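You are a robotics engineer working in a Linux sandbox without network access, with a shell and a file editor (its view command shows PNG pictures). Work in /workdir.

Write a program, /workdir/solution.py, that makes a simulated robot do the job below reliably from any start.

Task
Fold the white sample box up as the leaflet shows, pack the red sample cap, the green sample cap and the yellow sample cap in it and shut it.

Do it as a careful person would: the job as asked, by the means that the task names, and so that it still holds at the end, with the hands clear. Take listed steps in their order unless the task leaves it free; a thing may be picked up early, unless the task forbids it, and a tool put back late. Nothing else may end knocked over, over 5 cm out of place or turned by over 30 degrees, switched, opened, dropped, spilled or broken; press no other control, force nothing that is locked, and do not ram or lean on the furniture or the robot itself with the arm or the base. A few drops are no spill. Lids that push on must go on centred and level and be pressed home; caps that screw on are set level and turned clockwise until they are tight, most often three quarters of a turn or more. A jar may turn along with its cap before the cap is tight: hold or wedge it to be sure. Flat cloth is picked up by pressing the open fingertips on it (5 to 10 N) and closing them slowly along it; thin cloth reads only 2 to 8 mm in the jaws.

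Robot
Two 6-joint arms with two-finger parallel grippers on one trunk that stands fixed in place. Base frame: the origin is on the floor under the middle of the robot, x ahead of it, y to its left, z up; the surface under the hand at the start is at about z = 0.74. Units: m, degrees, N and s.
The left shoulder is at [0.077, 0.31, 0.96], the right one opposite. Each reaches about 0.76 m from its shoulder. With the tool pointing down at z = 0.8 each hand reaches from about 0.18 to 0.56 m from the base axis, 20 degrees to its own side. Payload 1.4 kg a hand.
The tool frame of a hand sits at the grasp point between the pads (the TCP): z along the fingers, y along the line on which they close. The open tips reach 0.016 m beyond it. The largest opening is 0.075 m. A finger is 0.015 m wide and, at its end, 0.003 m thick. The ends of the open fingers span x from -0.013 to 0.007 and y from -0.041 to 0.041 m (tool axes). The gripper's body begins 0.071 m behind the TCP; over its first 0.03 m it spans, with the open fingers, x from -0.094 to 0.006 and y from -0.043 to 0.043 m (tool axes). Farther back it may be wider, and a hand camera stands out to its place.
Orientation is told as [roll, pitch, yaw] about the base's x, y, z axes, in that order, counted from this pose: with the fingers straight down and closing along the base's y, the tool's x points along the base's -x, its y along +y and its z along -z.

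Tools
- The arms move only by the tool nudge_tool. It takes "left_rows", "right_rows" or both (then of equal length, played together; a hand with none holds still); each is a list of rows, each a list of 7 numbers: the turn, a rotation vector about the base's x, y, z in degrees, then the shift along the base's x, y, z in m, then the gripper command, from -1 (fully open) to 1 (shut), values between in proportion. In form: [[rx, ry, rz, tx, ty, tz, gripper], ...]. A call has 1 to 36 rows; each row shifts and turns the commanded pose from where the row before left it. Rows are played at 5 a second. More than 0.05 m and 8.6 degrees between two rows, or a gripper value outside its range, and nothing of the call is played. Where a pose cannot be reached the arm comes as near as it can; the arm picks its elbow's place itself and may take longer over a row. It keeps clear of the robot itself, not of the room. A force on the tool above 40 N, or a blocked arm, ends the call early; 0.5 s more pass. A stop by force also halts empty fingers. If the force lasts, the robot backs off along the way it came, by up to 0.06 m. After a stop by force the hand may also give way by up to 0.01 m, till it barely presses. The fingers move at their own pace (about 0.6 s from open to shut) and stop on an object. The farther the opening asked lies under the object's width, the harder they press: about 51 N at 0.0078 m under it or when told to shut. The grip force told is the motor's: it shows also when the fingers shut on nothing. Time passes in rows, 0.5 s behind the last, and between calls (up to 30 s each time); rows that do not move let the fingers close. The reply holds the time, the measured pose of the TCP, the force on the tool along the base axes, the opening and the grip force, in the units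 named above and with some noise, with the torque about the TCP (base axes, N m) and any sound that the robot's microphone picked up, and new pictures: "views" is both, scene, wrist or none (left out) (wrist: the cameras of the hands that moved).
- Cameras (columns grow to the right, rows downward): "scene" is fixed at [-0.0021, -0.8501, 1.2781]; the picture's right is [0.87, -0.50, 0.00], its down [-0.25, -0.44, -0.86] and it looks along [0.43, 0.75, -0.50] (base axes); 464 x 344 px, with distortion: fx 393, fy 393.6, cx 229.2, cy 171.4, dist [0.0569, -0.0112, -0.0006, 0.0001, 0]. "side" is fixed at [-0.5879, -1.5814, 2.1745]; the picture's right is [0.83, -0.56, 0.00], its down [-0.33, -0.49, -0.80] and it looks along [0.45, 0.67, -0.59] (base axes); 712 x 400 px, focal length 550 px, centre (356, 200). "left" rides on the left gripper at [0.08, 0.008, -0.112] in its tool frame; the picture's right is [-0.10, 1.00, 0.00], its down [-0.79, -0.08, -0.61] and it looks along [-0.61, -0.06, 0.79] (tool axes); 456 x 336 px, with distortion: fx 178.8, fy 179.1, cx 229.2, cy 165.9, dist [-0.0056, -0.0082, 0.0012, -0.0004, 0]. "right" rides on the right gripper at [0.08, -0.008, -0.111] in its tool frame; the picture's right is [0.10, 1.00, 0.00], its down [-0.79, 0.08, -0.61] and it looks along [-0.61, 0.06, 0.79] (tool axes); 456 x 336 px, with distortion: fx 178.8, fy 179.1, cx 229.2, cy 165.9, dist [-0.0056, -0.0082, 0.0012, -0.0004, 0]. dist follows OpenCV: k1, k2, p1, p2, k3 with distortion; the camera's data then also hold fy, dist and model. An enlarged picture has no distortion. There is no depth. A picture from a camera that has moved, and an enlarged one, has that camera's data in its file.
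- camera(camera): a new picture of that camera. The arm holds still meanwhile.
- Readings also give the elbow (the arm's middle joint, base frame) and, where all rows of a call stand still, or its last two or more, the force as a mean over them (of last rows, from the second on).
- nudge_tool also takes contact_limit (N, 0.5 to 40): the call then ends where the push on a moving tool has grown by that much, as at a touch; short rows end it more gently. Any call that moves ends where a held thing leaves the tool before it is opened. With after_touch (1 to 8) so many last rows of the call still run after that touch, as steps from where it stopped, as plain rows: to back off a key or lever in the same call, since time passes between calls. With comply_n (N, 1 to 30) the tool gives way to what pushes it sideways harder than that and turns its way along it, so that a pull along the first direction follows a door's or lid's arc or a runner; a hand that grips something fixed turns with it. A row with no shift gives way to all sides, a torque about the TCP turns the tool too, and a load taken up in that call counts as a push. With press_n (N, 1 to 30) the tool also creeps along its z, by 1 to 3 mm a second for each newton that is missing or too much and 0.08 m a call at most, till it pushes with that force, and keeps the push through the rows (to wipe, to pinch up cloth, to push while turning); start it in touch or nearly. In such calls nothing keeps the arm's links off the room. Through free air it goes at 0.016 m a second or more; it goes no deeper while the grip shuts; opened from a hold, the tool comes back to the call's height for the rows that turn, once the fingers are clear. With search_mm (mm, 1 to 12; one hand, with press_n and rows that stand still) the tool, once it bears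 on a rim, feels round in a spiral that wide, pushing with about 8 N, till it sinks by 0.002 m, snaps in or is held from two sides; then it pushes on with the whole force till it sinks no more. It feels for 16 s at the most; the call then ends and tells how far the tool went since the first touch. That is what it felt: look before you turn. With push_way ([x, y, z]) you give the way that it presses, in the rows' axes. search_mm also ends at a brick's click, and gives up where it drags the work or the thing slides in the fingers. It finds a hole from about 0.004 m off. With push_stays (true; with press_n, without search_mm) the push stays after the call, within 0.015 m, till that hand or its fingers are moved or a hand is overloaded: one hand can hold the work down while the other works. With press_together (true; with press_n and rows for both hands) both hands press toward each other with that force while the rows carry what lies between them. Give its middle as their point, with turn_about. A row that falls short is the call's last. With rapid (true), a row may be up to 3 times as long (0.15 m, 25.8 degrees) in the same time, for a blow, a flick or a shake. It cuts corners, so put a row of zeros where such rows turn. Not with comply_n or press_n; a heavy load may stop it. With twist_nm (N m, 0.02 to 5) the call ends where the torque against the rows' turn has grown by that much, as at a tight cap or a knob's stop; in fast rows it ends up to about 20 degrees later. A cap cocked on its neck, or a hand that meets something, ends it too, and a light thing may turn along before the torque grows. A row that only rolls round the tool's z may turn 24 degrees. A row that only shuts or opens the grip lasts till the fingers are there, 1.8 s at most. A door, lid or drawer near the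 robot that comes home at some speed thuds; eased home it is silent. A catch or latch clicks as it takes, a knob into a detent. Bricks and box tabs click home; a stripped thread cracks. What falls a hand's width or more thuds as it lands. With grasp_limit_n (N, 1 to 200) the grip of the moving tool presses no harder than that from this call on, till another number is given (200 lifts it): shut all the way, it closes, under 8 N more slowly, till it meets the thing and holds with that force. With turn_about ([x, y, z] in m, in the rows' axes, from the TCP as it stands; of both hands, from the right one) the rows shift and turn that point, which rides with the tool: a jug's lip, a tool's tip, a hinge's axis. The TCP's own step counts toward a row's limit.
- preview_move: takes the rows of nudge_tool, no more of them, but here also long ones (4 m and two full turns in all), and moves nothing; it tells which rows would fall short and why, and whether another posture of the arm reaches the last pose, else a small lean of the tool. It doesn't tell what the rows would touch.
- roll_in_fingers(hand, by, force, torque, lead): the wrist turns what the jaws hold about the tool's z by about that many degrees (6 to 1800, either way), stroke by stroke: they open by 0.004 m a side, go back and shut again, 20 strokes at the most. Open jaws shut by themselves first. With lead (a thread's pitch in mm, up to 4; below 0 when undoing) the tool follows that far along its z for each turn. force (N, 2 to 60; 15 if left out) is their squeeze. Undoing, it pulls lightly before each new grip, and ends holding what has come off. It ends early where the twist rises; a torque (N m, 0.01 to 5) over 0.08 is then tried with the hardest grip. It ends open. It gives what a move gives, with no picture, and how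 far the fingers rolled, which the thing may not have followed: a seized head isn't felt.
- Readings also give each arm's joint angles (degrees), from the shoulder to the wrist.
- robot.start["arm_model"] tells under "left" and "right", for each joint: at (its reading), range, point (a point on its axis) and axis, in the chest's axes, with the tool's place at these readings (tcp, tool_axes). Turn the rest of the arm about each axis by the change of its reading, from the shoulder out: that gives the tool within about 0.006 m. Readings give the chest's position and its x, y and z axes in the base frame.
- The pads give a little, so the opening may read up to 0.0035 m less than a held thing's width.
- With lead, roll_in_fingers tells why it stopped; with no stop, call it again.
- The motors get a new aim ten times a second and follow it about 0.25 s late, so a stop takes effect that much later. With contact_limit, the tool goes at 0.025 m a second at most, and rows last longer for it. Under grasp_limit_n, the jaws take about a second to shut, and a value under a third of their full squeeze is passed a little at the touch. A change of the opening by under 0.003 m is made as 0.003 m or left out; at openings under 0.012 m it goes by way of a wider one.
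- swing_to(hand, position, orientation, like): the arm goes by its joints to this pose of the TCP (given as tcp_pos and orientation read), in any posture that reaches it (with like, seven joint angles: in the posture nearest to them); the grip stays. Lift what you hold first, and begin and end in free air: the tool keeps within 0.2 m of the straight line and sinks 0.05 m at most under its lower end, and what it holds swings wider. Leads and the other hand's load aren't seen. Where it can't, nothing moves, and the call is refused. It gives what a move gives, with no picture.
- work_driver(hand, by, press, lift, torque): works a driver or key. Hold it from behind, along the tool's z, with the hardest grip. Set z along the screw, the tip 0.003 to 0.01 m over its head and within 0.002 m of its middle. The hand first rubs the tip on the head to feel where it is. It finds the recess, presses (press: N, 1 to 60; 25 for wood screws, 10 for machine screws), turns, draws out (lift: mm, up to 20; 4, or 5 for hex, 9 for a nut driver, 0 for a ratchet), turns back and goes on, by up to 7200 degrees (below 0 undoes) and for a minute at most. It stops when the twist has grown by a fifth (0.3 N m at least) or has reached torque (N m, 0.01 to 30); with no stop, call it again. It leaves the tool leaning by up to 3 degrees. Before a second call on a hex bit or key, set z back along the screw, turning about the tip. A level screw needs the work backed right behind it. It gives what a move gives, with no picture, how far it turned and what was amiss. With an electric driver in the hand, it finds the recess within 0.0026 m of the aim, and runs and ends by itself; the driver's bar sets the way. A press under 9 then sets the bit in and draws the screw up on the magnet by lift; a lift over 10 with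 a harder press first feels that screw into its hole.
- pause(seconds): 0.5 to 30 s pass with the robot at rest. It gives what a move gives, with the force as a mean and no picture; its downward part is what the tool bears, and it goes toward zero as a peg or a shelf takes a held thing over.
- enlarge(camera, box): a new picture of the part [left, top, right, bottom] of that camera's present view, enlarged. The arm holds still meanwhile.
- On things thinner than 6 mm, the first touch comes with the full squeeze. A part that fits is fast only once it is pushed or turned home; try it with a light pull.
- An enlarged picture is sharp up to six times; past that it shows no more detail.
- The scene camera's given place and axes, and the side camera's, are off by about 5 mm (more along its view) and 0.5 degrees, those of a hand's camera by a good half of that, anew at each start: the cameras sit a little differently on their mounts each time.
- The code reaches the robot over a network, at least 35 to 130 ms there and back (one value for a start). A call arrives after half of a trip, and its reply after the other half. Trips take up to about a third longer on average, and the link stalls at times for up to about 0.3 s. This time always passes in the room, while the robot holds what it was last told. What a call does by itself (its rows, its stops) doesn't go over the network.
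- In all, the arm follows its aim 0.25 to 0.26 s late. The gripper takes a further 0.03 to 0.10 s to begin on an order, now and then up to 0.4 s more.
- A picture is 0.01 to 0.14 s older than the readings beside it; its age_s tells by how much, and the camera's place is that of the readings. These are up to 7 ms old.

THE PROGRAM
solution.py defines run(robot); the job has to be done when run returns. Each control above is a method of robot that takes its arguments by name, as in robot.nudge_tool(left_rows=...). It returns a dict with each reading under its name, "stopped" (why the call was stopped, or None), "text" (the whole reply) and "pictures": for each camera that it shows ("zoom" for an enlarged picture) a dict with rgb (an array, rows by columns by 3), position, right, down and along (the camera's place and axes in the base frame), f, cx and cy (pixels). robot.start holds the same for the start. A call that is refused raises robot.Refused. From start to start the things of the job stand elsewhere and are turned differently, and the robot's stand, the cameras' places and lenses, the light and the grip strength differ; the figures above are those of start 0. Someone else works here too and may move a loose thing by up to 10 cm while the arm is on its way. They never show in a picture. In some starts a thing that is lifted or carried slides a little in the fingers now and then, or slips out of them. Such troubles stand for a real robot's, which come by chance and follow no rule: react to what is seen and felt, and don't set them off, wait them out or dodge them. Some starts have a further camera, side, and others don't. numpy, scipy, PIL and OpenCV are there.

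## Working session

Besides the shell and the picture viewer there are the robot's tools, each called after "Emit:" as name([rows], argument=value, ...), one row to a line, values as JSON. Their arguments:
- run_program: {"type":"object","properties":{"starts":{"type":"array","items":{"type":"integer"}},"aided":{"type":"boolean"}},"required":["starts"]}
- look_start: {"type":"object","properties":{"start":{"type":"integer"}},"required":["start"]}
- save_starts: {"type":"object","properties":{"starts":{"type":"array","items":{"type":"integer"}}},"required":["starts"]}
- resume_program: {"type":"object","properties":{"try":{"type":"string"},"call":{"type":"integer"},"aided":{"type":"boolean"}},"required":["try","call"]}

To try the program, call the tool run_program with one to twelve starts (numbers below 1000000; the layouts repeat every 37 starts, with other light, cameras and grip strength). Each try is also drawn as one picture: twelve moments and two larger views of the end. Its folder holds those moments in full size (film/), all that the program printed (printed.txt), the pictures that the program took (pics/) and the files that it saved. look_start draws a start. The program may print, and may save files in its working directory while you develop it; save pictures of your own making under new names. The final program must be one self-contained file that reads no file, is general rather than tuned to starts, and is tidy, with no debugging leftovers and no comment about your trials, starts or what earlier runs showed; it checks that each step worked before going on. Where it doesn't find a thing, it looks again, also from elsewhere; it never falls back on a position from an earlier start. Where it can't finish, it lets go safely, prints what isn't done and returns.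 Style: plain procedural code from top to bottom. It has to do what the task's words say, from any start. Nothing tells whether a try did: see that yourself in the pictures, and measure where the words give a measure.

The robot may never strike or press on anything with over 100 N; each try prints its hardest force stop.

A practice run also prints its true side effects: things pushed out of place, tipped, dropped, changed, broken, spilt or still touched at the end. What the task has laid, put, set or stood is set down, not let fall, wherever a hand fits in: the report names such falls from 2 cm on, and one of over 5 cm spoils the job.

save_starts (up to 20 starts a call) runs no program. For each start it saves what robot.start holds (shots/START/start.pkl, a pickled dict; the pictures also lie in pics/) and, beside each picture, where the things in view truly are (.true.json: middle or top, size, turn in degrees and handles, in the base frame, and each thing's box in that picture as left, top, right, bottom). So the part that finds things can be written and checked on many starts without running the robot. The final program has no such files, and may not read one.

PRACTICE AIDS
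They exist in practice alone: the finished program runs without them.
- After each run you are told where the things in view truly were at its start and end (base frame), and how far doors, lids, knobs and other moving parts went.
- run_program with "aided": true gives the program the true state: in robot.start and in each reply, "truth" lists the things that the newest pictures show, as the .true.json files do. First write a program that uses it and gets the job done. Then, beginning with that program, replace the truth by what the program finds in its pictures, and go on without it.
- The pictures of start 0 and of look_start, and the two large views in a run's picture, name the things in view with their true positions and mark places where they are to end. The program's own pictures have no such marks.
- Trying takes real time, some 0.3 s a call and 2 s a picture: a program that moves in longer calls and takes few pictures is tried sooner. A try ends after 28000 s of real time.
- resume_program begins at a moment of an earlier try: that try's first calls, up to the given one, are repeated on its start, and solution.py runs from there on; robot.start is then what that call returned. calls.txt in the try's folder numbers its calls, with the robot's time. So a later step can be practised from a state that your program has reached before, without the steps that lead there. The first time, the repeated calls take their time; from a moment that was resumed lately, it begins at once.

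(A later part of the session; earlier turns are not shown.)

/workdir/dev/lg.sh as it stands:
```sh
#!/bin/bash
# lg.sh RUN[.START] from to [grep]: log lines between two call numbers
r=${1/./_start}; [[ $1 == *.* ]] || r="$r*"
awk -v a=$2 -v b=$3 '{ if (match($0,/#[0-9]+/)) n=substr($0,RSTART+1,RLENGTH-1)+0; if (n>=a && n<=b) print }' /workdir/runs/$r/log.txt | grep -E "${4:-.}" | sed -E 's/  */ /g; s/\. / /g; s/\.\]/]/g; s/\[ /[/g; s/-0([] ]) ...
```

Emit:
run_program(starts=[18,19,20,21,22,23,25,26], aided=true)

```text
start 18: the program ran to its end; ended at 1264 s after 758 calls; force stops 0; side effects: none; picture: runs/114_start18/film.png
truly, at the start (base frame, m): white sample box middle [0.415, -0.091, 0.741], turned 166.0 degrees; red sample cap middle [0.341, 0.253, 0.753], turned 147.0 degrees; white sample box inside top [0.415, -0.093, 0.743], turned 166.0 degrees; green sample cap middle [0.492, 0.227, 0.753], turned 130.0 degrees; yellow sample cap middle [0.651, 0.242, 0.753], turned -137.0 degrees; white sample box right side middle [0.306, -0.065, 0.741], turned to -0.0 degrees (shut 90.0, open 0.0); white sample box right back ear middle [0.279, -0.178, 0.741], turned to 0.0 degrees (shut 90.0, open 0.0); white sample box right front ear middle [0.334, 0.049, 0.741], turned to -0.0 degrees (shut 90.0, open 0.0); white sample box back wall middle [0.388, -0.205, 0.741], turned to -0.0 degrees (shut 90.0, open 0.0); white sample box front wall middle [0.442, 0.023, 0.741], turned to -0.0 degrees (shut 90.0, open 0.0); purple paste jar middle [0.335, 0.395, 0.759], turned -90.0 degrees; white sample box inner wall middle [0.456, 0.079, 0.741], turned to -0.0 degrees (shut 90.0, open 0.0); white sample box wall top middle [0.449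, 0.051, 0.741], turned to -0.0 degrees (shut 90.0, open 0.0); white sample box right lid wing middle [0.261, -0.293, 0.741], turned to 0.0 degrees (shut 90.0, open 0.0); white sample box left side middle [0.524, -0.117, 0.741], turned to 0.0 degrees (shut 90.0, open 0.0); white sample box lid middle [0.361, -0.314, 0.741], turned to 0.0 degrees (shut 90.0, open 0.0)
truly, at the end (base frame, m): white sample box middle [0.396, -0.124, 0.742], turned 178.0 degrees; red sample cap middle [0.341, 0.253, 0.753], turned 147.0 degrees; white sample box inside top [0.396, -0.126, 0.743], turned 178.0 degrees; green sample cap middle [0.492, 0.227, 0.753], turned 130.0 degrees; yellow sample cap middle [0.651, 0.242, 0.753], turned -137.0 degrees; white sample box inner wall middle [0.4, -0.027, 0.793], turned to 76.7 degrees (shut 90.0, open 0.0); white sample box wall top middle [0.401, -0.002, 0.785], turned to 40.3 degrees (shut 90.0, open 0.0); white sample box front wall middle [0.4, -0.017, 0.762], turned to 52.2 degrees (shut 90.0, open 0.0); white sample box right front ear middle [0.343, -0.034, 0.766], turned to 89.3 degrees (shut 90.0, open 0.0); white sample box left front ear middle [0.456, -0.038, 0.766], turned to 89.3 degrees (shut 90.0, open 0.0); white sample box right back ear middle [0.336, -0.209, 0.766], turned to 93.0 degrees (shut 90.0, open 0.0); white sample box left back ear middle [0.45, -0.217, 0.766], turned to 85.1 degrees (shut 90.0, open 0.0); white sample box right side middle [0.311, -0.121, 0.767], turned to 91.7 degrees (shut 90.0, open 0.0); white sample box left side middle [0.482, -0.127, 0.767], turned to 91.7 degrees (shut 90.0, open 0.0); white sample box back wall middle [0.392, -0.242, 0.742], turned to 0.0 degrees (shut 90.0,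 open 0.0); white sample box lid middle [0.388, -0.353, 0.742], turned to -0.0 degrees (shut 90.0, open 0.0)
truly, parts that move: white sample box right side turns from 90 (shut) to 0 (open) degrees: -0 at the start, -0 to 160.9 on the way, 91.7 at the end; white sample box right back ear turns from 90 (shut) to 0 (open) degrees: 0 at the start, -78.2 to 172 on the way, 93 at the end; white sample box right front ear turns from 90 (shut) to 0 (open) degrees: -0 at the start, -78.2 to 172 on the way, 89.3 at the end; white sample box back wall turns from 90 (shut) to 0 (open) degrees: -0 at the start, -0 to 2.2 on the way, 0 at the end; white sample box front wall turns from 90 (shut) to 0 (open) degrees: -0 at the start, -0.1 to 90.7 on the way, 52.2 at the end; white sample box inner wall turns from 90 (shut) to 0 (open) degrees: -0 at the start, -0.5 to 128.5 on the way, 76.7 at the end; white sample box wall top turns from 90 (shut) to 0 (open) degrees: -0 at the start, -0.1 to 74.1 on the way, 40.3 at the end; white sample box right lid wing turns from 90 (shut) to 0 (open) degrees: 0 at the start, 0 to 0 on the way, 0 at the end
#243 Trouble before the inner wall is off the table: a panel does not come up
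7@189 x2
13@338 x5
#754 The job is not finished: could not see to it that the tabs are locked
calls 758 clock 1263.7

start 19: the program ran to its end; ended at 1089 s after 656 calls; force stops 0; side effects: none; picture: runs/114_start19/film.png
truly, at the start (base frame, m): white sample box middle [0.452, -0.128, 0.741], turned 153.0 degrees; red sample cap middle [0.64, 0.115, 0.753], turned 49.0 degrees; white sample box inside top [0.451, -0.13, 0.743], turned 153.0 degrees; green sample cap middle [0.501, 0.206, 0.753], turned -43.0 degrees; yellow sample cap middle [0.533, 0.103, 0.753], turned 86.0 degrees; white paste jar middle [0.335, 0.465, 0.759], turned -90.0 degrees; white sample box right side middle [0.352, -0.078, 0.741], turned to 0.0 degrees (shut 90.0, open 0.0); white sample box right back ear middle [0.299, -0.182, 0.741], turned to 0.0 degrees (shut 90.0, open 0.0); white sample box back wall middle [0.399, -0.233, 0.741], turned to -0.0 degrees (shut 90.0, open 0.0); white sample box right front ear middle [0.405, 0.027, 0.741], turned to -0.0 degrees (shut 90.0, open 0.0); white sample box right lid wing middle [0.256, -0.29, 0.741], turned to 0.0 degrees (shut 90.0, open 0.0); purple paste jar middle [0.335, 0.295, 0.759], turned -90.0 degrees; white sample box lid middle [0.348, -0.333, 0.741], turned to 0.0 degrees (shut 90.0, open 0.0); white sample box front wall middle [0.505, -0.024, 0.741], turned to -0.0 degrees (shut 90.0, open 0.0); white sample box wall top middle [0.518, 0.002, 0.741], turned to -0.0 degrees (shut 90.0, open 0.0); white sample box left side middle [0.552, -0.179, 0.741], turned to 0.0 degrees (shut 90.0, open 0.0)
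truly, at the end (base frame, m): white sample box middle [0.39, 0.028, 0.741], turned 177.0 degrees; red sample cap middle [0.387, -0.012, 0.756], turned -45.0 degrees; white sample box inside top [0.39, 0.027, 0.743], turned 177.0 degrees; green sample cap middle [0.422, 0.047, 0.756], turned -74.0 degrees; yellow sample cap middle [0.355, 0.049, 0.756], turned 80.0 degrees; white sample box wall top middle [0.394, 0.117, 0.793], turned to 82.7 degrees (shut 90.0, open 0.0); white sample box lid flap middle [0.393, 0.108, 0.77], turned to 87.0 degrees (shut 90.0, open 0.0); white sample box inner wall middle [0.394, 0.113, 0.768], turned to 96.4 degrees (shut 90.0, open 0.0); white sample box front wall middle [0.394, 0.12, 0.767], turned to 89.5 degrees (shut 90.0, open 0.0); white sample box lid middle [0.389, 0.021, 0.792], turned to 92.8 degrees (shut 90.0, open 0.0); white sample box right front ear middle [0.337, 0.119, 0.766], turned to 89.6 degrees (shut 90.0, open 0.0); white sample box left front ear middle [0.451, 0.114, 0.767], turned to 89.6 degrees (shut 90.0, open 0.0); white sample box right lid wing middle [0.312, 0.028, 0.772], turned to 101.7 degrees (shut 90.0, open 0.0); white sample box right side middle [0.304, 0.032, 0.767], turned to 91.2 degrees (shut 90.0, open 0.0); white sample box left lid wing middle [0.468, 0.021, 0.772], turned to 100.6 degrees (shut 90.0, open 0.0); white sample box left side middle [0.476, 0.024, 0.767], turned to 90.7 degrees (shut 90.0, open 0.0)
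truly, parts that move: white sample box right side turns from 90 (shut) to 0 (open) degrees: 0 at the start, 0 to 161 on the way, 91.2 at the end; white sample box right back ear turns from 90 (shut) to 0 (open) degrees: 0 at the start, -78.5 to 172 on the way, 92.3 at the end; white sample box back wall turns from 90 (shut) to 0 (open) degrees: -0 at the start, -3.5 to 90.6 on the way, 87.7 at the end; white sample box right front ear turns from 90 (shut) to 0 (open) degrees: -0 at the start, -78.6 to 172 on the way, 89.6 at the end; white sample box right lid wing turns from 90 (shut) to 0 (open) degrees: 0 at the start, 0 to 172 on the way, 101.7 at the end; white sample box lid turns from 90 (shut) to 0 (open) degrees: 0 at the start, -6.6 to 92.8 on the way, 92.8 at the end; white sample box front wall turns from 90 (shut) to 0 (open) degrees: -0 at the start, -0.1 to 90.9 on the way, 89.5 at the end; white sample box wall top turns from 90 (shut) to 0 (open) degrees: -0 at the start, -0 to 96 on the way, 82.7 at the end
15@342 x2
18@427 x2
#510 Trouble before a wing is up: stopped in row 10 (right hand): the arm was blocked (hand on something outside); the commanded pose i
19@486 x2
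The box is folded, packed and shut.
calls 656 clock 1089.4

start 20: the program ran to its end; ended at 1312 s after 768 calls; force stops 0; side effects: none; picture: runs/114_start20/film.png
truly, at the start (base frame, m): white sample box middle [0.46, -0.249, 0.741], turned -141.0 degrees; red sample cap middle [0.368, 0.049, 0.753], turned 155.0 degrees; white sample box inside top [0.461, -0.25, 0.743], turned -141.0 degrees; green sample cap middle [0.586, 0.139, 0.753], turned 54.0 degrees; yellow sample cap middle [0.554, 0.035, 0.753], turned 117.0 degrees; white sample box right side middle [0.372, -0.319, 0.741], turned to 0.0 degrees (shut 90.0, open 0.0); white sample box right front ear middle [0.299, -0.227, 0.741], turned to -0.0 degrees (shut 90.0, open 0.0); white sample box front wall middle [0.386, -0.158, 0.741], turned to -0.0 degrees (shut 90.0, open 0.0); white sample box wall top middle [0.368, -0.135, 0.741], turned to -0.0 degrees (shut 90.0, open 0.0); white paste jar middle [0.335, 0.465, 0.759], turned -90.0 degrees; white sample box inner wall middle [0.351, -0.113, 0.741], turned to 0.0 degrees (shut 90.0, open 0.0); purple paste jar middle [0.335, 0.295, 0.759], turned -90.0 degrees; white sample box right back ear middle [0.445, -0.41, 0.741], turned to 0.0 degrees (shut 90.0, open 0.0); white sample box back wall middle [0.533, -0.341, 0.741], turned to -0.0 degrees (shut 90.0, open 0.0); white sample box left side middle [0.547, -0.179, 0.741], turned to 0.0 degrees (shut 90.0, open 0.0); white sample box left front ear middle [0.474, -0.087, 0.741], turned to -0.0 degrees (shut 90.0, open 0.0)
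truly, at the end (base frame, m): white sample box middle [0.427, -0.117, 0.742], turned 178.0 degrees; red sample cap middle [0.367, 0.166, 0.753], turned -119.0 degrees; white sample box inside top [0.427, -0.119, 0.743], turned 178.0 degrees; green sample cap middle [0.586, 0.139, 0.753], turned 54.0 degrees; yellow sample cap middle [0.499, 0.168, 0.753], turned 79.0 degrees; white sample box inner wall middle [0.43, -0.02, 0.792], turned to 77.7 degrees (shut 90.0, open 0.0); white sample box wall top middle [0.431, 0.005, 0.785], turned to 42.3 degrees (shut 90.0, open 0.0); white sample box front wall middle [0.43, -0.01, 0.762], turned to 52.2 degrees (shut 90.0, open 0.0); white sample box right front ear middle [0.373, -0.027, 0.766], turned to 89.4 degrees (shut 90.0, open 0.0); white sample box left front ear middle [0.487, -0.031, 0.767], turned to 89.2 degrees (shut 90.0, open 0.0); white sample box right back ear middle [0.366, -0.202, 0.766], turned to 93.5 degrees (shut 90.0, open 0.0); white sample box left back ear middle [0.481, -0.21, 0.767], turned to 85.1 degrees (shut 90.0, open 0.0); white sample box right side middle [0.341, -0.114, 0.767], turned to 91.1 degrees (shut 90.0, open 0.0); white sample box left side middle [0.513, -0.12, 0.767], turned to 90.8 degrees (shut 90.0, open 0.0); white sample box back wall middle [0.423, -0.235, 0.741], turned to -0.0 degrees (shut 90.0, open 0.0); white sample box lid middle [0.419, -0.347, 0.741], turned to -0.0 degrees (shut 90.0, open 0.0)
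truly, parts that move: white sample box right side turns from 90 (shut) to 0 (open) degrees: 0 at the start, 0 to 161.1 on the way, 91.1 at the end; white sample box right front ear turns from 90 (shut) to 0 (open) degrees: -0 at the start, -78.7 to 172 on the way, 89.4 at the end; white sample box front wall turns from 90 (shut) to 0 (open) degrees: -0 at the start, -0.1 to 90.7 on the way, 52.2 at the end; white sample box wall top turns from 90 (shut) to 0 (open) degrees: -0 at the start, -0 to 78.1 on the way, 42.3 at the end; white sample box inner wall turns from 90 (shut) to 0 (open) degrees: 0 at the start, 0 to 132.8 on the way, 77.7 at the end; white sample box right back ear turns from 90 (shut) to 0 (open) degrees: 0 at the start, -78.6 to 172 on the way, 93.5 at the end; white sample box back wall turns from 90 (shut) to 0 (open) degrees: -0 at the start, -0 to 2.5 on the way, -0 at the end; white sample box left side turns from 90 (shut) to 0 (open) degrees: 0 at the start, 0 to 160.9 on the way, 90.8 at the end
1@12 x2
#69 Trouble before the card lies where it is folded: the right camera does not see the box and its folds
2@57 x2
13@375 x5
#764 The job is not finished: could not see to it that the tabs are locked
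calls 768 clock 1312.0

start 21: the program ran to its end; ended at 1960 s after 1211 calls; force stops 1, the hardest at 40 N; side effects: none; picture: runs/114_start21/film.png
truly, at the start (base frame, m): white sample box middle [0.387, -0.109, 0.741], turned 157.0 degrees; red sample cap middle [0.366, 0.214, 0.753], turned -6.0 degrees; white sample box inside top [0.386, -0.11, 0.743], turned 157.0 degrees; green sample cap middle [0.536, 0.247, 0.753], turned 112.0 degrees; yellow sample cap middle [0.267, 0.183, 0.753], turned 86.0 degrees; white sample box right side middle [0.283, -0.065, 0.741], turned to 0.0 degrees (shut 90.0, open 0.0); white sample box right back ear middle [0.238, -0.173, 0.741], turned to 0.0 degrees (shut 90.0, open 0.0); white sample box right front ear middle [0.329, 0.043, 0.741], turned to -0.0 degrees (shut 90.0, open 0.0); white sample box back wall middle [0.341, -0.217, 0.741], turned to -0.0 degrees (shut 90.0, open 0.0); white sample box front wall middle [0.432, 0.0, 0.741], turned to -0.0 degrees (shut 90.0, open 0.0); white sample box wall top middle [0.444, 0.026, 0.741], turned to -0.0 degrees (shut 90.0, open 0.0); white sample box inner wall middle [0.455, 0.052, 0.741], turned to 0.0 degrees (shut 90.0, open 0.0); white sample box right lid wing middle [0.202, -0.283, 0.741], turned to 0.0 degrees (shut 90.0, open 0.0); white sample box left side middle [0.49, -0.152, 0.741], turned to 0.0 degrees (shut 90.0, open 0.0); white sample box lid middle [0.298, -0.32, 0.741], turned to 0.0 degrees (shut 90.0, open 0.0); white sample box left back ear middle [0.445, -0.26, 0.741], turned to 0.0 degrees (shut 90.0, open 0.0)
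truly, at the end (base frame, m): white sample box middle [0.42, 0.038, 0.741], turned 177.0 degrees; red sample cap middle [0.427, -0.005, 0.756], turned -66.0 degrees; white sample box inside top [0.42, 0.036, 0.743], turned 177.0 degrees; green sample cap middle [0.461, 0.057, 0.756], turned 140.0 degrees; yellow sample cap middle [0.389, 0.057, 0.756], turned 155.0 degrees; white sample box wall top middle [0.424, 0.126, 0.793], turned to 84.4 degrees (shut 90.0, open 0.0); white sample box lid flap middle [0.424, 0.118, 0.774], turned to 88.1 degrees (shut 90.0, open 0.0); white sample box inner wall middle [0.424, 0.122, 0.768], turned to 94.8 degrees (shut 90.0, open 0.0); white sample box lid middle [0.419, 0.03, 0.794], turned to 91.6 degrees (shut 90.0, open 0.0); white sample box front wall middle [0.424, 0.129, 0.767], turned to 89.5 degrees (shut 90.0, open 0.0); white sample box right front ear middle [0.368, 0.129, 0.766], turned to 89.6 degrees (shut 90.0, open 0.0); white sample box left front ear middle [0.481, 0.123, 0.766], turned to 89.6 degrees (shut 90.0, open 0.0); white sample box right lid wing middle [0.342, 0.038, 0.774], turned to 102.4 degrees (shut 90.0, open 0.0); white sample box right side middle [0.334, 0.042, 0.767], turned to 91.2 degrees (shut 90.0, open 0.0); white sample box left lid wing middle [0.498, 0.03, 0.774], turned to 100.4 degrees (shut 90.0, open 0.0); white sample box left side middle [0.506, 0.033, 0.767], turned to 91.3 degrees (shut 90.0, open 0.0)
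truly, parts that move: white sample box right side turns from 90 (shut) to 0 (open) degrees: 0 at the start, 0 to 160.6 on the way, 91.2 at the end; white sample box right back ear turns from 90 (shut) to 0 (open) degrees: 0 at the start, -77.1 to 172 on the way, 92 at the end; white sample box right front ear turns from 90 (shut) to 0 (open) degrees: -0 at the start, -77.1 to 172 on the way, 89.6 at the end; white sample box back wall turns from 90 (shut) to 0 (open) degrees: -0 at the start, -6.4 to 90.6 on the way, 87.6 at the end; white sample box front wall turns from 90 (shut) to 0 (open) degrees: -0 at the start, -0.9 to 90.9 on the way, 89.5 at the end; white sample box wall top turns from 90 (shut) to 0 (open) degrees: -0 at the start, -0 to 93.4 on the way, 84.4 at the end; white sample box inner wall turns from 90 (shut) to 0 (open) degrees: 0 at the start, -1.2 to 104.1 on the way, 94.8 at the end; white sample box right lid wing turns from 90 (shut) to 0 (open) degrees: 0 at the start, 0 to 172 on the way, 102.4 at the end
4@116 x2
#205 Trouble before a back ear is in: the right hand is held up
5@187 x2
#447 Trouble before the tabs are locked: stopped in row 2 (right hand): the force on the tool passed its limit at 40 N (the readings ar
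#545 Trouble before the yellow cap is packed: the box has been moved
#583 Trouble before the yellow cap is packed: the box has been moved
17@523 x3
#687 Trouble before a wing is up: a panel does not come up
#769 Trouble before a wing is up: a panel does not come up
#838 Trouble before a wing is up: a panel does not come up
#922 Trouble before a wing is up: a panel does not come up
18@621 x5
#1053 Trouble before a wing is up: a panel does not come up
19@996 x2
The box is folded, packed and shut.
calls 1211 clock 1959.7

start 22: the program ran to its end; ended at 1140 s after 719 calls; force stops 0; side effects: none; picture: runs/114_start22/film.png
truly, at the start (base frame, m): white sample box middle [0.482, -0.058, 0.741], turned 166.0 degrees; red sample cap middle [0.333, 0.226, 0.753], turned 101.0 degrees; white sample box inside top [0.481, -0.06, 0.743], turned 166.0 degrees; green sample cap middle [0.448, 0.228, 0.753], turned -60.0 degrees; yellow sample cap middle [0.553, 0.286, 0.753], turned 124.0 degrees; white sample box right side middle [0.373, -0.03, 0.741], turned to 0.0 degrees (shut 90.0, open 0.0); white sample box right back ear middle [0.345, -0.144, 0.741], turned to 0.0 degrees (shut 90.0, open 0.0); white sample box right front ear middle [0.402, 0.084, 0.741], turned to -0.0 degrees (shut 90.0, open 0.0); white paste jar middle [0.285, 0.565, 0.759], turned -90.0 degrees; purple paste jar middle [0.285, 0.395, 0.759], turned -90.0 degrees; white sample box back wall middle [0.453, -0.172, 0.741], turned to -0.0 degrees (shut 90.0, open 0.0); white sample box front wall middle [0.511, 0.056, 0.741], turned to -0.0 degrees (shut 90.0, open 0.0); white sample box right lid wing middle [0.326, -0.258, 0.741], turned to 0.0 degrees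 (shut 90.0, open 0.0); white sample box wall top middle [0.518, 0.084, 0.741], turned to -0.0 degrees (shut 90.0, open 0.0); white sample box inner wall middle [0.525, 0.111, 0.741], turned to 0.0 degrees (shut 90.0, open 0.0); white sample box lid middle [0.426, -0.28, 0.741], turned to 0.0 degrees (shut 90.0, open 0.0)
truly, at the end (base frame, m): white sample box middle [0.404, 0.023, 0.741], turned 177.0 degrees; red sample cap middle [0.403, -0.019, 0.756], turned 106.0 degrees; white sample box inside top [0.404, 0.021, 0.743], turned 177.0 degrees; green sample cap middle [0.439, 0.041, 0.756], turned -41.0 degrees; yellow sample cap middle [0.371, 0.045, 0.756], turned 100.0 degrees; white sample box wall top middle [0.408, 0.111, 0.793], turned to 82.5 degrees (shut 90.0, open 0.0); white sample box inner wall middle [0.408, 0.108, 0.768], turned to 96.6 degrees (shut 90.0, open 0.0); white sample box front wall middle [0.409, 0.115, 0.767], turned to 89.5 degrees (shut 90.0, open 0.0); white sample box lid flap middle [0.408, 0.103, 0.765], turned to 85.7 degrees (shut 90.0, open 0.0); white sample box right front ear middle [0.352, 0.114, 0.767], turned to 89.6 degrees (shut 90.0, open 0.0); white sample box lid middle [0.404, 0.016, 0.789], turned to 94.2 degrees (shut 90.0, open 0.0); white sample box left front ear middle [0.465, 0.109, 0.766], turned to 89.6 degrees (shut 90.0, open 0.0); white sample box right lid wing middle [0.324, 0.023, 0.769], turned to 94.7 degrees (shut 90.0, open 0.0); white sample box right side middle [0.318, 0.027, 0.767], turned to 90.7 degrees (shut 90.0, open 0.0); white sample box left lid wing middle [0.484, 0.015, 0.769], turned to 95.5 degrees (shut 90.0, open 0.0); white sample box left side middle [0.49, 0.019,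 0.767], turned to 91.4 degrees (shut 90.0, open 0.0)
truly, parts that move: white sample box right side turns from 90 (shut) to 0 (open) degrees: 0 at the start, 0 to 160.3 on the way, 90.7 at the end; white sample box right back ear turns from 90 (shut) to 0 (open) degrees: 0 at the start, -75.9 to 172 on the way, 92.2 at the end; white sample box right front ear turns from 90 (shut) to 0 (open) degrees: -0 at the start, -75.9 to 172 on the way, 89.6 at the end; white sample box back wall turns from 90 (shut) to 0 (open) degrees: -0 at the start, -5.8 to 90.7 on the way, 87.9 at the end; white sample box front wall turns from 90 (shut) to 0 (open) degrees: -0 at the start, -0.1 to 90.7 on the way, 89.5 at the end; white sample box right lid wing turns from 90 (shut) to 0 (open) degrees: 0 at the start, 0 to 171.4 on the way, 94.7 at the end; white sample box wall top turns from 90 (shut) to 0 (open) degrees: -0 at the start, -0.1 to 97.8 on the way, 82.5 at the end; white sample box inner wall turns from 90 (shut) to 0 (open) degrees: 0 at the start, 0 to 108.3 on the way, 96.6 at the end
4@90 x2
#180 Trouble before a back ear is in: the right hand is held up
5@162 x2
The box is folded, packed and shut.
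calls 719 clock 1140.4

start 23: the program ran to its end; ended at 1256 s after 772 calls; force stops 0; side effects: none; picture: runs/114_start23/film.png
truly, at the start (base frame, m): white sample box middle [0.497, -0.176, 0.741], turned 153.0 degrees; red sample cap middle [0.403, 0.202, 0.753], turned -170.0 degrees; white sample box inside top [0.497, -0.177, 0.743], turned 153.0 degrees; green sample cap middle [0.451, 0.106, 0.753], turned 23.0 degrees; yellow sample cap middle [0.601, 0.068, 0.753], turned 79.0 degrees; white sample box right back ear middle [0.344, -0.228, 0.741], turned to 0.0 degrees (shut 90.0, open 0.0); white sample box right side middle [0.398, -0.124, 0.741], turned to 0.0 degrees (shut 90.0, open 0.0); white paste jar middle [0.385, 0.465, 0.759], turned -90.0 degrees; white sample box right lid wing middle [0.3, -0.335, 0.741], turned to 0.0 degrees (shut 90.0, open 0.0); white sample box back wall middle [0.443, -0.28, 0.741], turned to -0.0 degrees (shut 90.0, open 0.0); purple paste jar middle [0.385, 0.295, 0.759], turned -90.0 degrees; white sample box right front ear middle [0.452, -0.02, 0.741], turned to -0.0 degrees (shut 90.0, open 0.0); white sample box lid middle [0.392, -0.379, 0.741], turned to 0.0 degrees (shut 90.0, open 0.0); white sample box front wall middle [0.551, -0.072, 0.741], turned to -0.0 degrees (shut 90.0, open 0.0); white sample box wall top middle [0.565, -0.046, 0.741], turned to -0.0 degrees (shut 90.0, open 0.0); white sample box left back ear middle [0.543, -0.331, 0.741], turned to 0.0 degrees (shut 90.0, open 0.0)
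truly, at the end (base frame, m): white sample box middle [0.41, -0.136, 0.742], turned 175.0 degrees; red sample cap middle [0.403, 0.202, 0.753], turned -170.0 degrees; white sample box inside top [0.41, -0.138, 0.743], turned 175.0 degrees; green sample cap middle [0.478, 0.149, 0.753], turned 30.0 degrees; yellow sample cap middle [0.546, 0.207, 0.753], turned 21.0 degrees; white sample box inner wall middle [0.419, -0.039, 0.793], turned to 75.8 degrees (shut 90.0, open 0.0); white sample box wall top middle [0.421, -0.014, 0.785], turned to 41.4 degrees (shut 90.0, open 0.0); white sample box front wall middle [0.42, -0.029, 0.762], turned to 52.2 degrees (shut 90.0, open 0.0); white sample box right front ear middle [0.362, -0.043, 0.766], turned to 89.4 degrees (shut 90.0, open 0.0); white sample box left front ear middle [0.474, -0.053, 0.766], turned to 89.3 degrees (shut 90.0, open 0.0); white sample box right back ear middle [0.345, -0.217, 0.766], turned to 92.8 degrees (shut 90.0, open 0.0); white sample box left back ear middle [0.459, -0.231, 0.766], turned to 85.2 degrees (shut 90.0, open 0.0); white sample box right side middle [0.325, -0.128, 0.767], turned to 91.6 degrees (shut 90.0, open 0.0); white sample box left side middle [0.496, -0.143, 0.767], turned to 91.4 degrees (shut 90.0, open 0.0); white sample box back wall middle [0.4, -0.253, 0.741], turned to -0.0 degrees (shut 90.0, open 0.0); white sample box lid middle [0.39, -0.364, 0.741], turned to -0.0 degrees (shut 90.0, open 0.0)
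truly, parts that move: white sample box right back ear turns from 90 (shut) to 0 (open) degrees: 0 at the start, -78.2 to 172 on the way, 92.8 at the end; white sample box right side turns from 90 (shut) to 0 (open) degrees: 0 at the start, -1.4 to 161 on the way, 91.6 at the end; white sample box right lid wing turns from 90 (shut) to 0 (open) degrees: 0 at the start, 0 to 0 on the way, 0 at the end; white sample box back wall turns from 90 (shut) to 0 (open) degrees: -0 at the start, -0 to 3.2 on the way, -0 at the end; white sample box right front ear turns from 90 (shut) to 0 (open) degrees: -0 at the start, -78.2 to 172 on the way, 89.4 at the end; white sample box lid turns from 90 (shut) to 0 (open) degrees: 0 at the start, 0 to 0 on the way, -0 at the end; white sample box front wall turns from 90 (shut) to 0 (open) degrees: -0 at the start, -0.2 to 90.8 on the way, 52.2 at the end; white sample box wall top turns from 90 (shut) to 0 (open) degrees: -0 at the start, -0.1 to 76.2 on the way, 41.4 at the end
1@24 x2
13@358 x5
#768 The job is not finished: could not see to it that the tabs are locked
calls 772 clock 1255.7

start 25: the program ran to its end; ended at 1062 s after 675 calls; force stops 0; side effects: none; picture: runs/114_start25/film.png
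truly, at the start (base frame, m): white sample box middle [0.494, -0.191, 0.741], turned -178.0 degrees; red sample cap middle [0.388, 0.13, 0.753], turned -87.0 degrees; white sample box inside top [0.494, -0.193, 0.743], turned -178.0 degrees; green sample cap middle [0.632, 0.087, 0.753], turned -110.0 degrees; yellow sample cap middle [0.674, 0.183, 0.753], turned 110.0 degrees; white sample box right side middle [0.382, -0.195, 0.741], turned to 0.0 degrees (shut 90.0, open 0.0); white sample box right front ear middle [0.379, -0.077, 0.741], turned to -0.0 degrees (shut 90.0, open 0.0); white sample box inner wall middle [0.489, -0.017, 0.741], turned to 0.0 degrees (shut 90.0, open 0.0); purple paste jar middle [0.385, 0.345, 0.759], turned -90.0 degrees; white sample box wall top middle [0.49, -0.045, 0.741], turned to -0.0 degrees (shut 90.0, open 0.0); white sample box right back ear middle [0.386, -0.311, 0.741], turned to 0.0 degrees (shut 90.0, open 0.0); white sample box front wall middle [0.491, -0.074, 0.741], turned to -0.0 degrees (shut 90.0, open 0.0); white sample box back wall middle [0.498, -0.308, 0.741], turned to -0.0 degrees (shut 90.0, open 0.0); white sample box right lid wing middle [0.4, -0.427, 0.741], turned to 0.0 degrees (shut 90.0, open 0.0); white sample box left front ear middle [0.603, -0.07, 0.741], turned to -0.0 degrees (shut 90.0, open 0.0); white sample box left side middle [0.607, -0.188, 0.741], turned to 0.0 degrees (shut 90.0, open 0.0)
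truly, at the end (base frame, m): white sample box middle [0.42, 0.043, 0.741], turned 179.0 degrees; red sample cap middle [0.417, -0.001, 0.756], turned -155.0 degrees; green sample cap middle [0.453, 0.059, 0.756], turned -78.0 degrees; yellow sample cap middle [0.382, 0.065, 0.756], turned 93.0 degrees; white sample box wall top middle [0.421, 0.131, 0.793], turned to 82.6 degrees (shut 90.0, open 0.0); white sample box lid flap middle [0.421, 0.123, 0.774], turned to 87.9 degrees (shut 90.0, open 0.0); white sample box inner wall middle [0.421, 0.128, 0.768], turned to 96.5 degrees (shut 90.0, open 0.0); white sample box front wall middle [0.421, 0.135, 0.767], turned to 89.5 degrees (shut 90.0, open 0.0); white sample box lid middle [0.42, 0.036, 0.794], turned to 91.7 degrees (shut 90.0, open 0.0); white sample box right front ear middle [0.364, 0.132, 0.766], turned to 89.6 degrees (shut 90.0, open 0.0); white sample box left front ear middle [0.478, 0.13, 0.766], turned to 89.6 degrees (shut 90.0, open 0.0); white sample box right lid wing middle [0.339, 0.041, 0.774], turned to 94.8 degrees (shut 90.0, open 0.0); white sample box right side middle [0.334, 0.044, 0.767], turned to 91.3 degrees (shut 90.0, open 0.0); white sample box left lid wing middle [0.498, 0.038, 0.774], turned to 100.3 degrees (shut 90.0, open 0.0); white sample box left side middle [0.506, 0.042, 0.767], turned to 91.2 degrees (shut 90.0, open 0.0); white sample box right back ear middle [0.361, -0.044, 0.766], turned to 91.0 degrees (shut 90.0, open 0.0)
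truly, parts that move: white sample box right side turns from 90 (shut) to 0 (open) degrees: 0 at the start, 0 to 161.1 on the way, 91.3 at the end; white sample box right front ear turns from 90 (shut) to 0 (open) degrees: -0 at the start, -78.7 to 172 on the way, 89.6 at the end; white sample box inner wall turns from 90 (shut) to 0 (open) degrees: 0 at the start, -0.1 to 106.1 on the way, 96.5 at the end; white sample box wall top turns from 90 (shut) to 0 (open) degrees: -0 at the start, -0 to 95.5 on the way, 82.6 at the end; white sample box right back ear turns from 90 (shut) to 0 (open) degrees: 0 at the start, -78.7 to 172 on the way, 91 at the end; white sample box front wall turns from 90 (shut) to 0 (open) degrees: -0 at the start, -0.1 to 90.6 on the way, 89.5 at the end; white sample box back wall turns from 90 (shut) to 0 (open) degrees: -0 at the start, -3.1 to 90.6 on the way, 87.5 at the end; white sample box right lid wing turns from 90 (shut) to 0 (open) degrees: 0 at the start, 0 to 172 on the way, 94.8 at the end
16@386 x2
17@425 x2
#530 Trouble before a wing is up: stopped in row 10 (right hand): the arm was blocked (hand on something outside); the commanded pose i
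19@506 x2
The box is folded, packed and shut.
calls 675 clock 1062.3

start 26: the program ran to its end; ended at 1232 s after 754 calls; force stops 0; side effects: none; picture: runs/114_start26/film.png
truly, at the start (base frame, m): white sample box middle [0.449, -0.278, 0.741], turned -159.0 degrees; red sample cap middle [0.521, 0.199, 0.753], turned -162.0 degrees; white sample box inside top [0.45, -0.28, 0.743], turned -159.0 degrees; green sample cap middle [0.481, 0.02, 0.753], turned -83.0 degrees; yellow sample cap middle [0.613, 0.172, 0.753], turned 26.0 degrees; white sample box right front ear middle [0.302, -0.209, 0.741], turned to -0.0 degrees (shut 90.0, open 0.0); white sample box inner wall middle [0.386, -0.115, 0.741], turned to 0.0 degrees (shut 90.0, open 0.0); white sample box wall top middle [0.396, -0.142, 0.741], turned to -0.0 degrees (shut 90.0, open 0.0); white paste jar middle [0.335, 0.465, 0.759], turned -90.0 degrees; white sample box front wall middle [0.406, -0.169, 0.741], turned to -0.0 degrees (shut 90.0, open 0.0); purple paste jar middle [0.335, 0.295, 0.759], turned -90.0 degrees; white sample box right side middle [0.345, -0.319, 0.741], turned to 0.0 degrees (shut 90.0, open 0.0); white sample box left front ear middle [0.511, -0.128, 0.741], turned to -0.0 degrees (shut 90.0, open 0.0); white sample box left side middle [0.554, -0.237, 0.741], turned to 0.0 degrees (shut 90.0, open 0.0); teal box middle [0.52, 0.38, 0.767], turned -90.0 degrees; white sample box right back ear middle [0.388, -0.428, 0.741], turned to 0.0 degrees (shut 90.0, open 0.0)
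truly, at the end (base frame, m): white sample box middle [0.4, 0.028, 0.741], turned 180.0 degrees; red sample cap middle [0.397, -0.015, 0.756], turned 112.0 degrees; white sample box inside top [0.4, 0.026, 0.743], turned 180.0 degrees; green sample cap middle [0.431, 0.049, 0.756], turned -28.0 degrees; yellow sample cap middle [0.356, 0.051, 0.756], turned 34.0 degrees; white sample box wall top middle [0.4, 0.116, 0.793], turned to 83.2 degrees (shut 90.0, open 0.0); white sample box right front ear middle [0.344, 0.117, 0.766], turned to 89.6 degrees (shut 90.0, open 0.0); white sample box front wall middle [0.4, 0.12, 0.767], turned to 89.5 degrees (shut 90.0, open 0.0); white sample box inner wall middle [0.4, 0.113, 0.768], turned to 96.0 degrees (shut 90.0, open 0.0); purple paste jar middle [0.335, 0.295, 0.759], turned -90.0 degrees; white sample box right side middle [0.314, 0.028, 0.767], turned to 91.3 degrees (shut 90.0, open 0.0); white sample box lid flap middle [0.398, -0.309, 0.742], turned to 1.2 degrees (shut 90.0, open 0.0); white sample box left front ear middle [0.457, 0.116, 0.766], turned to 89.6 degrees (shut 90.0, open 0.0); white sample box right lid wing middle [0.297, -0.204, 0.742], turned to 1.2 degrees (shut 90.0, open 0.0); white sample box lid middle [0.399, -0.201, 0.742], turned to -0.4 degrees (shut 90.0, open 0.0); white sample box right back ear middle [0.342, -0.059, 0.766], turned to 92.4 degrees (shut 90.0, open 0.0)
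truly, parts that move: white sample box right front ear turns from 90 (shut) to 0 (open) degrees: -0 at the start, -77.9 to 172 on the way, 89.6 at the end; white sample box inner wall turns from 90 (shut) to 0 (open) degrees: 0 at the start, -0.2 to 106.1 on the way, 96 at the end; white sample box wall top turns from 90 (shut) to 0 (open) degrees: -0 at the start, -0.1 to 97.1 on the way, 83.2 at the end; white sample box front wall turns from 90 (shut) to 0 (open) degrees: -0 at the start, -0.1 to 90.7 on the way, 89.5 at the end; white sample box right side turns from 90 (shut) to 0 (open) degrees: 0 at the start, 0 to 160.9 on the way, 91.3 at the end; white sample box left front ear turns from 90 (shut) to 0 (open) degrees: -0 at the start, -76.6 to 171.5 on the way, 89.6 at the end; white sample box left side turns from 90 (shut) to 0 (open) degrees: 0 at the start, 0 to 160.5 on the way, 91.1 at the end; white sample box right back ear turns from 90 (shut) to 0 (open) degrees: 0 at the start, -77.8 to 172 on the way, 92.4 at the end
#239 Trouble before the inner wall is off the table: a panel does not come up
#308 Trouble before the inner wall is off the table: a panel does not come up
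7@185 x3
#587 Trouble before a wing is up: the left hand is held up
#620 Trouble before a wing is up: the left hand is held up
#653 Trouble before a wing is up: the left hand is held up
#687 Trouble before a wing is up: the left hand is held up
#734 Trouble before a wing is up: the left hand is held up
18@555 x5
#750 The job is not finished: could not see to it that a wing is up
calls 754 clock 1231.9
```

```bash
cd /workdir; for s in 18:338 20:375 23:358; do r=${s%:*}; c=${s#*:}; echo "== $r"; W=170 dev/lg.sh 114.$r $c $((c+34)) | grep -v " lag"; done
```

```text
== 18
#338 SEE l inspect/look/glance ok 278/0.92 box 387,-137,177 (392,-136,177) rs=92 ls=92 rfe=94 rbe=95 lfe=95 lbe=86 fw=44 wt=2 iw=14
#338 CAPS green [491 222][492 227] yellow [650 235][651 242]
12@326 the front wall is up x1: box 387,-137,177 (392,-136,177) rs=92 ls=92 rfe=94 rbe=95 lfe=95 lbe=86 fw=44 wt=2 iw=14
==== step 13 call 338 the tabs are locked
 #339 lock_front/roll_front/travel l [1 -164 107] w0 F[-1 1 0]
#341 SEE l roll_front/look/glance ok 203/0.91 box 387,-138,177 (392,-136,177) rs=92 ls=93 rfe=94 rbe=95 lfe=95 lbe=86 fw=44 wt=2 iw=14
#341 CAPS green [491 222][492 227] yellow [650 235][651 242]
 #342 lock_front/roll_front l [1 -180 41] w0 F[0 0 0] r [3 33 0] w0 F[-1 -1 17]
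 #343 lock_front/roll_front/settle l [2 -140 18] w0 F[0 1 0] r [3 32 0] w0 F[0 0 17]
 #344 lock_front/roll_front/trace l [-2 -121 28] w0 F[1 -2 1] r [3 32 0] w0 F[0 0 16]
 #345 lock_front/roll_front/trace l [-2 -110 37] w0 F[0 -2 0] r [3 31 0] w0 F[0 1 17]
 #346 lock_front/roll_front/trace l [-2 -103 39] w0 F[-1 -2 -1] r [3 32 0] w0 F[-1 3 17]
 #347 lock_front/roll_front/trace l [2 -97 38] w0 F[-1 -2 -1] r [3 32 0] w0 F[0 4 17]
 #348 lock_front/roll_front/trace l [0 -96 50] w19 F[-1 -2 -1] r [3 32 0] w0 F[0 4 17]
 #349 lock_front/roll_front/trace l [-1 -93 57] w34 F[1 -1 0] r [3 33 0] w0 F[0 2 17]
 #350 lock_front/roll_front/trace l [0 -92 57] w50 F[-1 -3 0] r [3 32 0] w0 F[1 1 18]
 #351 lock_front/roll_front/trace l [1 -88 54] w56 F[1 -4 3] r [3 32 0] w0 F[1 1 16]
 #352 lock_front/roll_front/trace l [1 -83 49] w59 F[0 -4 2] r [3 32 0] w0 F[-1 2 18]
 #353 lock_front/roll_front/trace l [2 -74 50] w59 F[-1 -3 2] r [3 32 0] w0 F[1 3 18]
 #354 lock_front/roll_front/trace l [1 -71 49] w54 F[0 -3 4] r [3 32 0] w0 F[1 2 16]
 #355 lock_front/roll_front/trace l [1 -69 46] w50 F[0 -1 3] r [3 32 0] w0 F[1 3 17]
 #356 lock_front/roll_front/trace l [0 -69 42] w46 F[2 -3 5] r [3 32 0] w0 F[0 3 17]
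 #357 lock_front/roll_front l [-1 -70 37] w43 F[0 -2 4] r [3 33 0] w0 F[0 1 17]
 #358 lock_front/roll_front l [-4 -74 20] w40 F[0 0 3] r [3 33 0] w0 F[1 1 18]
 #359 lock_front/work_tabs l [-2 -84 17] w14 F[0 -2 4]
 #360 lock_front/work_tabs l [-2 -88 17] w11 F[2 -5 3]
 #361 lock_front/work_tabs l [-4 -87 17] w12 F[-1 3 2]
 #362 lock_front/work_tabs l [-2 -88 17] w12 F[2 -4 1]
 #363 lock_front/work_tabs l [-3 -86 16] w12 F[-1 3 4]
 #364 lock_front/work_tabs l [-2 -89 17] w14 F[1 -7 1]
 #365 lock_front/work_tabs l [-4 -87 15] w11 F[-2 3 2]
#366 REACH lock_front/work_tabs left  row 7 (row 7: the arm would meet the other arm; short by 0.001 m and 4.0 degrees)
 #366 lock_front/work_tabs l [-2 -88 19] w13 F[2 -6 2]
#367 REACH lock_front/work_tabs left  row 1 (row 1: the arm would meet the other arm; short by 0.002 m and 4.0 degrees)
 #367 lock_front/work_tabs l [-2 -88 16] w14 F[-2 -3 4]
 #368 lock_front/work_tabs l [-2 -87 14] w9 F[-1 1 2]
 #369 lock_front/work_tabs l [-1 -85 9] w20 F[0 1 2]
 #370 lock_front/work_tabs l [2 -85 31] w21 F[1 1 0]
 #371 lock_front/work_tabs l [3 -87 32] w12 F[-2 3 0]
 #372 lock_front/work_tabs l [4 -88 31] w10 F[1 -2 0]
== 20
#375 SEE l inspect/look/glance ok 304/0.94 box 399,-121,180 (412,-118,180) rs=92 ls=92 rfe=94 rbe=95 lfe=94 lbe=86 fw=41 wt=3(6) iw=15
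#375 CAPS red [355 162][367 166] yellow [486 163][499 168]
12@363 the front wall is up x1: box 399,-121,180 (412,-118,180) rs=92 ls=92 rfe=94 rbe=95 lfe=94 lbe=86 fw=41 wt=3(6) iw=15
==== step 13 call 375 the tabs are locked
 #376 lock_front/roll_front/travel l [0 -165 109] w0 F[0 1 0]
#378 SEE l roll_front/look/glance ok 257/0.92 box 400,-122,181 (412,-118,180) rs=92 ls=93 rfe=94 rbe=95 lfe=94 lbe=86 fw=41 wt=3(6) iw=15(13)
#378 CAPS red [355 161][367 166] green [573 134][586 139] yellow [485 163][499 168]
 #379 lock_front/roll_front l [-2 -182 42] w0 F[0 -1 1] r [3 32 -1] w0 F[0 0 16]
 #380 lock_front/roll_front/settle l [-1 -140 19] w0 F[1 2 0] r [3 33 0] w0 F[0 -1 16]
 #381 lock_front/roll_front/trace l [-3 -120 29] w0 F[0 -1 1] r [3 32 0] w0 F[0 0 16]
 #382 lock_front/roll_front/trace l [-2 -111 36] w0 F[0 -2 0] r [3 30 0] w0 F[-1 1 16]
 #383 lock_front/roll_front/trace l [-1 -103 39] w0 F[-1 -2 0] r [3 32 0] w0 F[-2 2 17]
 #384 lock_front/roll_front/trace l [1 -97 41] w0 F[-1 -1 0] r [3 32 0] w0 F[1 2 17]
 #385 lock_front/roll_front/trace l [2 -95 49] w19 F[0 -1 1] r [3 32 0] w0 F[1 2 17]
 #386 lock_front/roll_front/trace l [2 -94 55] w34 F[0 -1 0] r [3 32 0] w0 F[0 1 17]
 #387 lock_front/roll_front/trace l [2 -91 55] w50 F[-1 -2 0] r [3 32 0] w0 F[0 1 16]
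 #388 lock_front/roll_front/trace l [4 -87 52] w56 F[1 -3 1] r [3 32 -1] w0 F[0 1 18]
 #389 lock_front/roll_front/trace l [3 -83 48] w59 F[0 -4 2] r [3 32 0] w0 F[0 2 17]
 #390 lock_front/roll_front/trace l [2 -79 47] w59 F[-2 -4 1] r [3 32 0] w0 F[0 2 18]
 #391 lock_front/roll_front/trace l [1 -71 49] w54 F[1 -3 2] r [3 32 0] w0 F[0 2 18]
 #392 lock_front/roll_front/trace l [1 -68 47] w50 F[0 -3 2] r [3 32 0] w0 F[1 3 17]
 #393 lock_front/roll_front/trace l [0 -68 44] w46 F[0 -3 4] r [3 32 0] w0 F[1 1 16]
 #394 lock_front/roll_front l [-1 -69 38] w43 F[2 -1 4] r [3 32 0] w0 F[1 2 17]
 #395 lock_front/roll_front l [-4 -73 22] w40 F[0 1 4] r [3 33 -1] w0 F[0 0 17]
 #396 lock_front/work_tabs l [-2 -83 20] w15 F[2 -2 3]
 #397 lock_front/work_tabs l [-2 -87 22] w10 F[-2 -1 6]
 #398 lock_front/work_tabs l [-4 -85 21] w12 F[-1 2 5]
 #399 lock_front/work_tabs l [-2 -87 20] w12 F[0 -4 4]
 #400 lock_front/work_tabs l [-4 -85 21] w13 F[-2 3 5]
 #401 lock_front/work_tabs l [-2 -87 20] w12 F[2 -5 4]
 #402 lock_front/work_tabs l [-4 -85 21] w13 F[-2 2 4]
#403 REACH lock_front/work_tabs left  row 7 (row 7: the arm would meet the other arm; short by 0.002 m and 3.0 degrees)
 #403 lock_front/work_tabs l [-2 -87 20] w12 F[0 -4 4]
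#404 REACH lock_front/work_tabs left  row 1 (row 1: the arm would meet the other arm; short by 0.002 m and 3.0 degrees)
 #404 lock_front/work_tabs l [-2 -87 20] w12 F[0 -4 3]
 #405 lock_front/work_tabs l [-4 -86 21] w10 F[-2 4 4]
 #406 lock_front/work_tabs l [0 -83 13] w20 F[0 1 1]
 #407 lock_front/work_tabs l [2 -84 34] w21 F[1 0 -2]
 #408 lock_front/work_tabs l [3 -85 33] w14 F[-1 2 -2]
 #409 lock_front/work_tabs l [5 -87 32] w9 F[1 -2 1]
== 23
#358 SEE l inspect/look/glance ok 276/0.87 box 403,-133,179 (403,-145,177) rs=92 ls=92 rfe=93 rbe=95 lfe=95 lbe=86 fw=43 wt=2(9) iw=14(8)
#358 CAPS red [391 212][403 202] green [468 162][478 149] yellow [533 221][546 207]
12@346 the front wall is up x1: box 403,-133,179 (403,-145,177) rs=92 ls=92 rfe=93 rbe=95 lfe=95 lbe=86 fw=43 wt=2(9) iw=14(8)
==== step 13 call 358 the tabs are locked
 #359 lock_front/roll_front/travel l [-1 -165 107] w0 F[0 0 1]
#361 SEE l roll_front/look/glance ok 228/0.88 box 403,-133,179 (403,-145,177) rs=92 ls=92 rfe=93 rbe=95 lfe=95 lbe=86 fw=43 wt=2(9) iw=14(8)
#361 CAPS red [392 213][403 202] green [468 162][478 149] yellow [533 222][546 207]
 #362 lock_front/roll_front l [-3 -181 43] w0 F[0 0 1] r [3 36 0] w0 F[1 -1 14]
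 #363 lock_front/roll_front/settle l [0 -140 21] w0 F[0 0 0] r [3 36 0] w0 F[1 0 16]
 #364 lock_front/roll_front/trace l [-3 -121 27] w0 F[-1 -1 0] r [4 35 0] w0 F[1 0 16]
 #365 lock_front/roll_front/trace l [-2 -111 36] w0 F[1 -2 0] r [4 34 0] w0 F[0 2 17]
 #366 lock_front/roll_front/trace l [-2 -104 39] w0 F[0 -2 0] r [3 35 0] w0 F[0 3 16]
 #367 lock_front/roll_front/trace l [3 -97 38] w0 F[0 -3 1] r [3 35 0] w0 F[1 4 17]
 #368 lock_front/roll_front/trace l [0 -95 53] w19 F[-1 -1 1] r [3 35 0] w0 F[0 4 17]
 #369 lock_front/roll_front/trace l [1 -95 53] w34 F[0 -1 -1] r [3 36 0] w0 F[0 2 16]
 #370 lock_front/roll_front/trace l [2 -92 55] w50 F[-1 -2 1] r [3 36 0] w0 F[0 2 16]
 #371 lock_front/roll_front/trace l [3 -88 52] w56 F[-1 -5 0] r [3 36 0] w0 F[0 1 17]
 #372 lock_front/roll_front/trace l [3 -84 47] w59 F[0 -4 2] r [3 35 0] w0 F[0 3 16]
 #373 lock_front/roll_front/trace l [2 -74 49] w59 F[-1 -2 2] r [3 35 0] w0 F[0 3 17]
 #374 lock_front/roll_front/trace l [1 -69 50] w54 F[0 -3 2] r [3 36 0] w0 F[0 3 15]
 #375 lock_front/roll_front/trace l [0 -68 49] w50 F[1 -2 4] r [3 35 0] w0 F[1 2 15]
 #376 lock_front/roll_front/trace l [0 -68 44] w46 F[2 -3 5] r [4 35 0] w0 F[0 4 16]
 #377 lock_front/roll_front l [-2 -70 37] w43 F[1 -1 4] r [3 36 0] w0 F[-1 1 16]
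 #378 lock_front/roll_front l [-5 -73 19] w40 F[-1 1 2] r [3 36 0] w0 F[0 1 16]
 #379 lock_front/work_tabs l [-3 -84 18] w14 F[1 -3 3]
 #380 lock_front/work_tabs l [-3 -86 18] w10 F[2 -4 2]
 #381 lock_front/work_tabs l [-4 -86 18] w13 F[0 1 3]
 #382 lock_front/work_tabs l [-3 -86 18] w12 F[0 -5 2]
 #383 lock_front/work_tabs l [-4 -86 18] w13 F[-2 3 4]
 #384 lock_front/work_tabs l [-3 -87 17] w13 F[3 -6 2]
 #385 lock_front/work_tabs l [-4 -86 17] w12 F[-2 4 4]
 #386 lock_front/work_tabs l [-3 -87 17] w13 F[3 -8 3]
 #387 lock_front/work_tabs l [-4 -87 16] w9 F[-2 2 2]
 #388 lock_front/work_tabs l [-1 -84 10] w20 F[1 1 1]
 #389 lock_front/work_tabs l [2 -84 28] w21 F[0 2 -1]
 #390 lock_front/work_tabs l [3 -86 28] w14 F[-2 2 -1]
 #391 lock_front/work_tabs l [4 -87 27] w10 F[3 -3 0]
 #392 lock_front/work_tabs l [4 -87 30] w12 F[0 -3 0]
```

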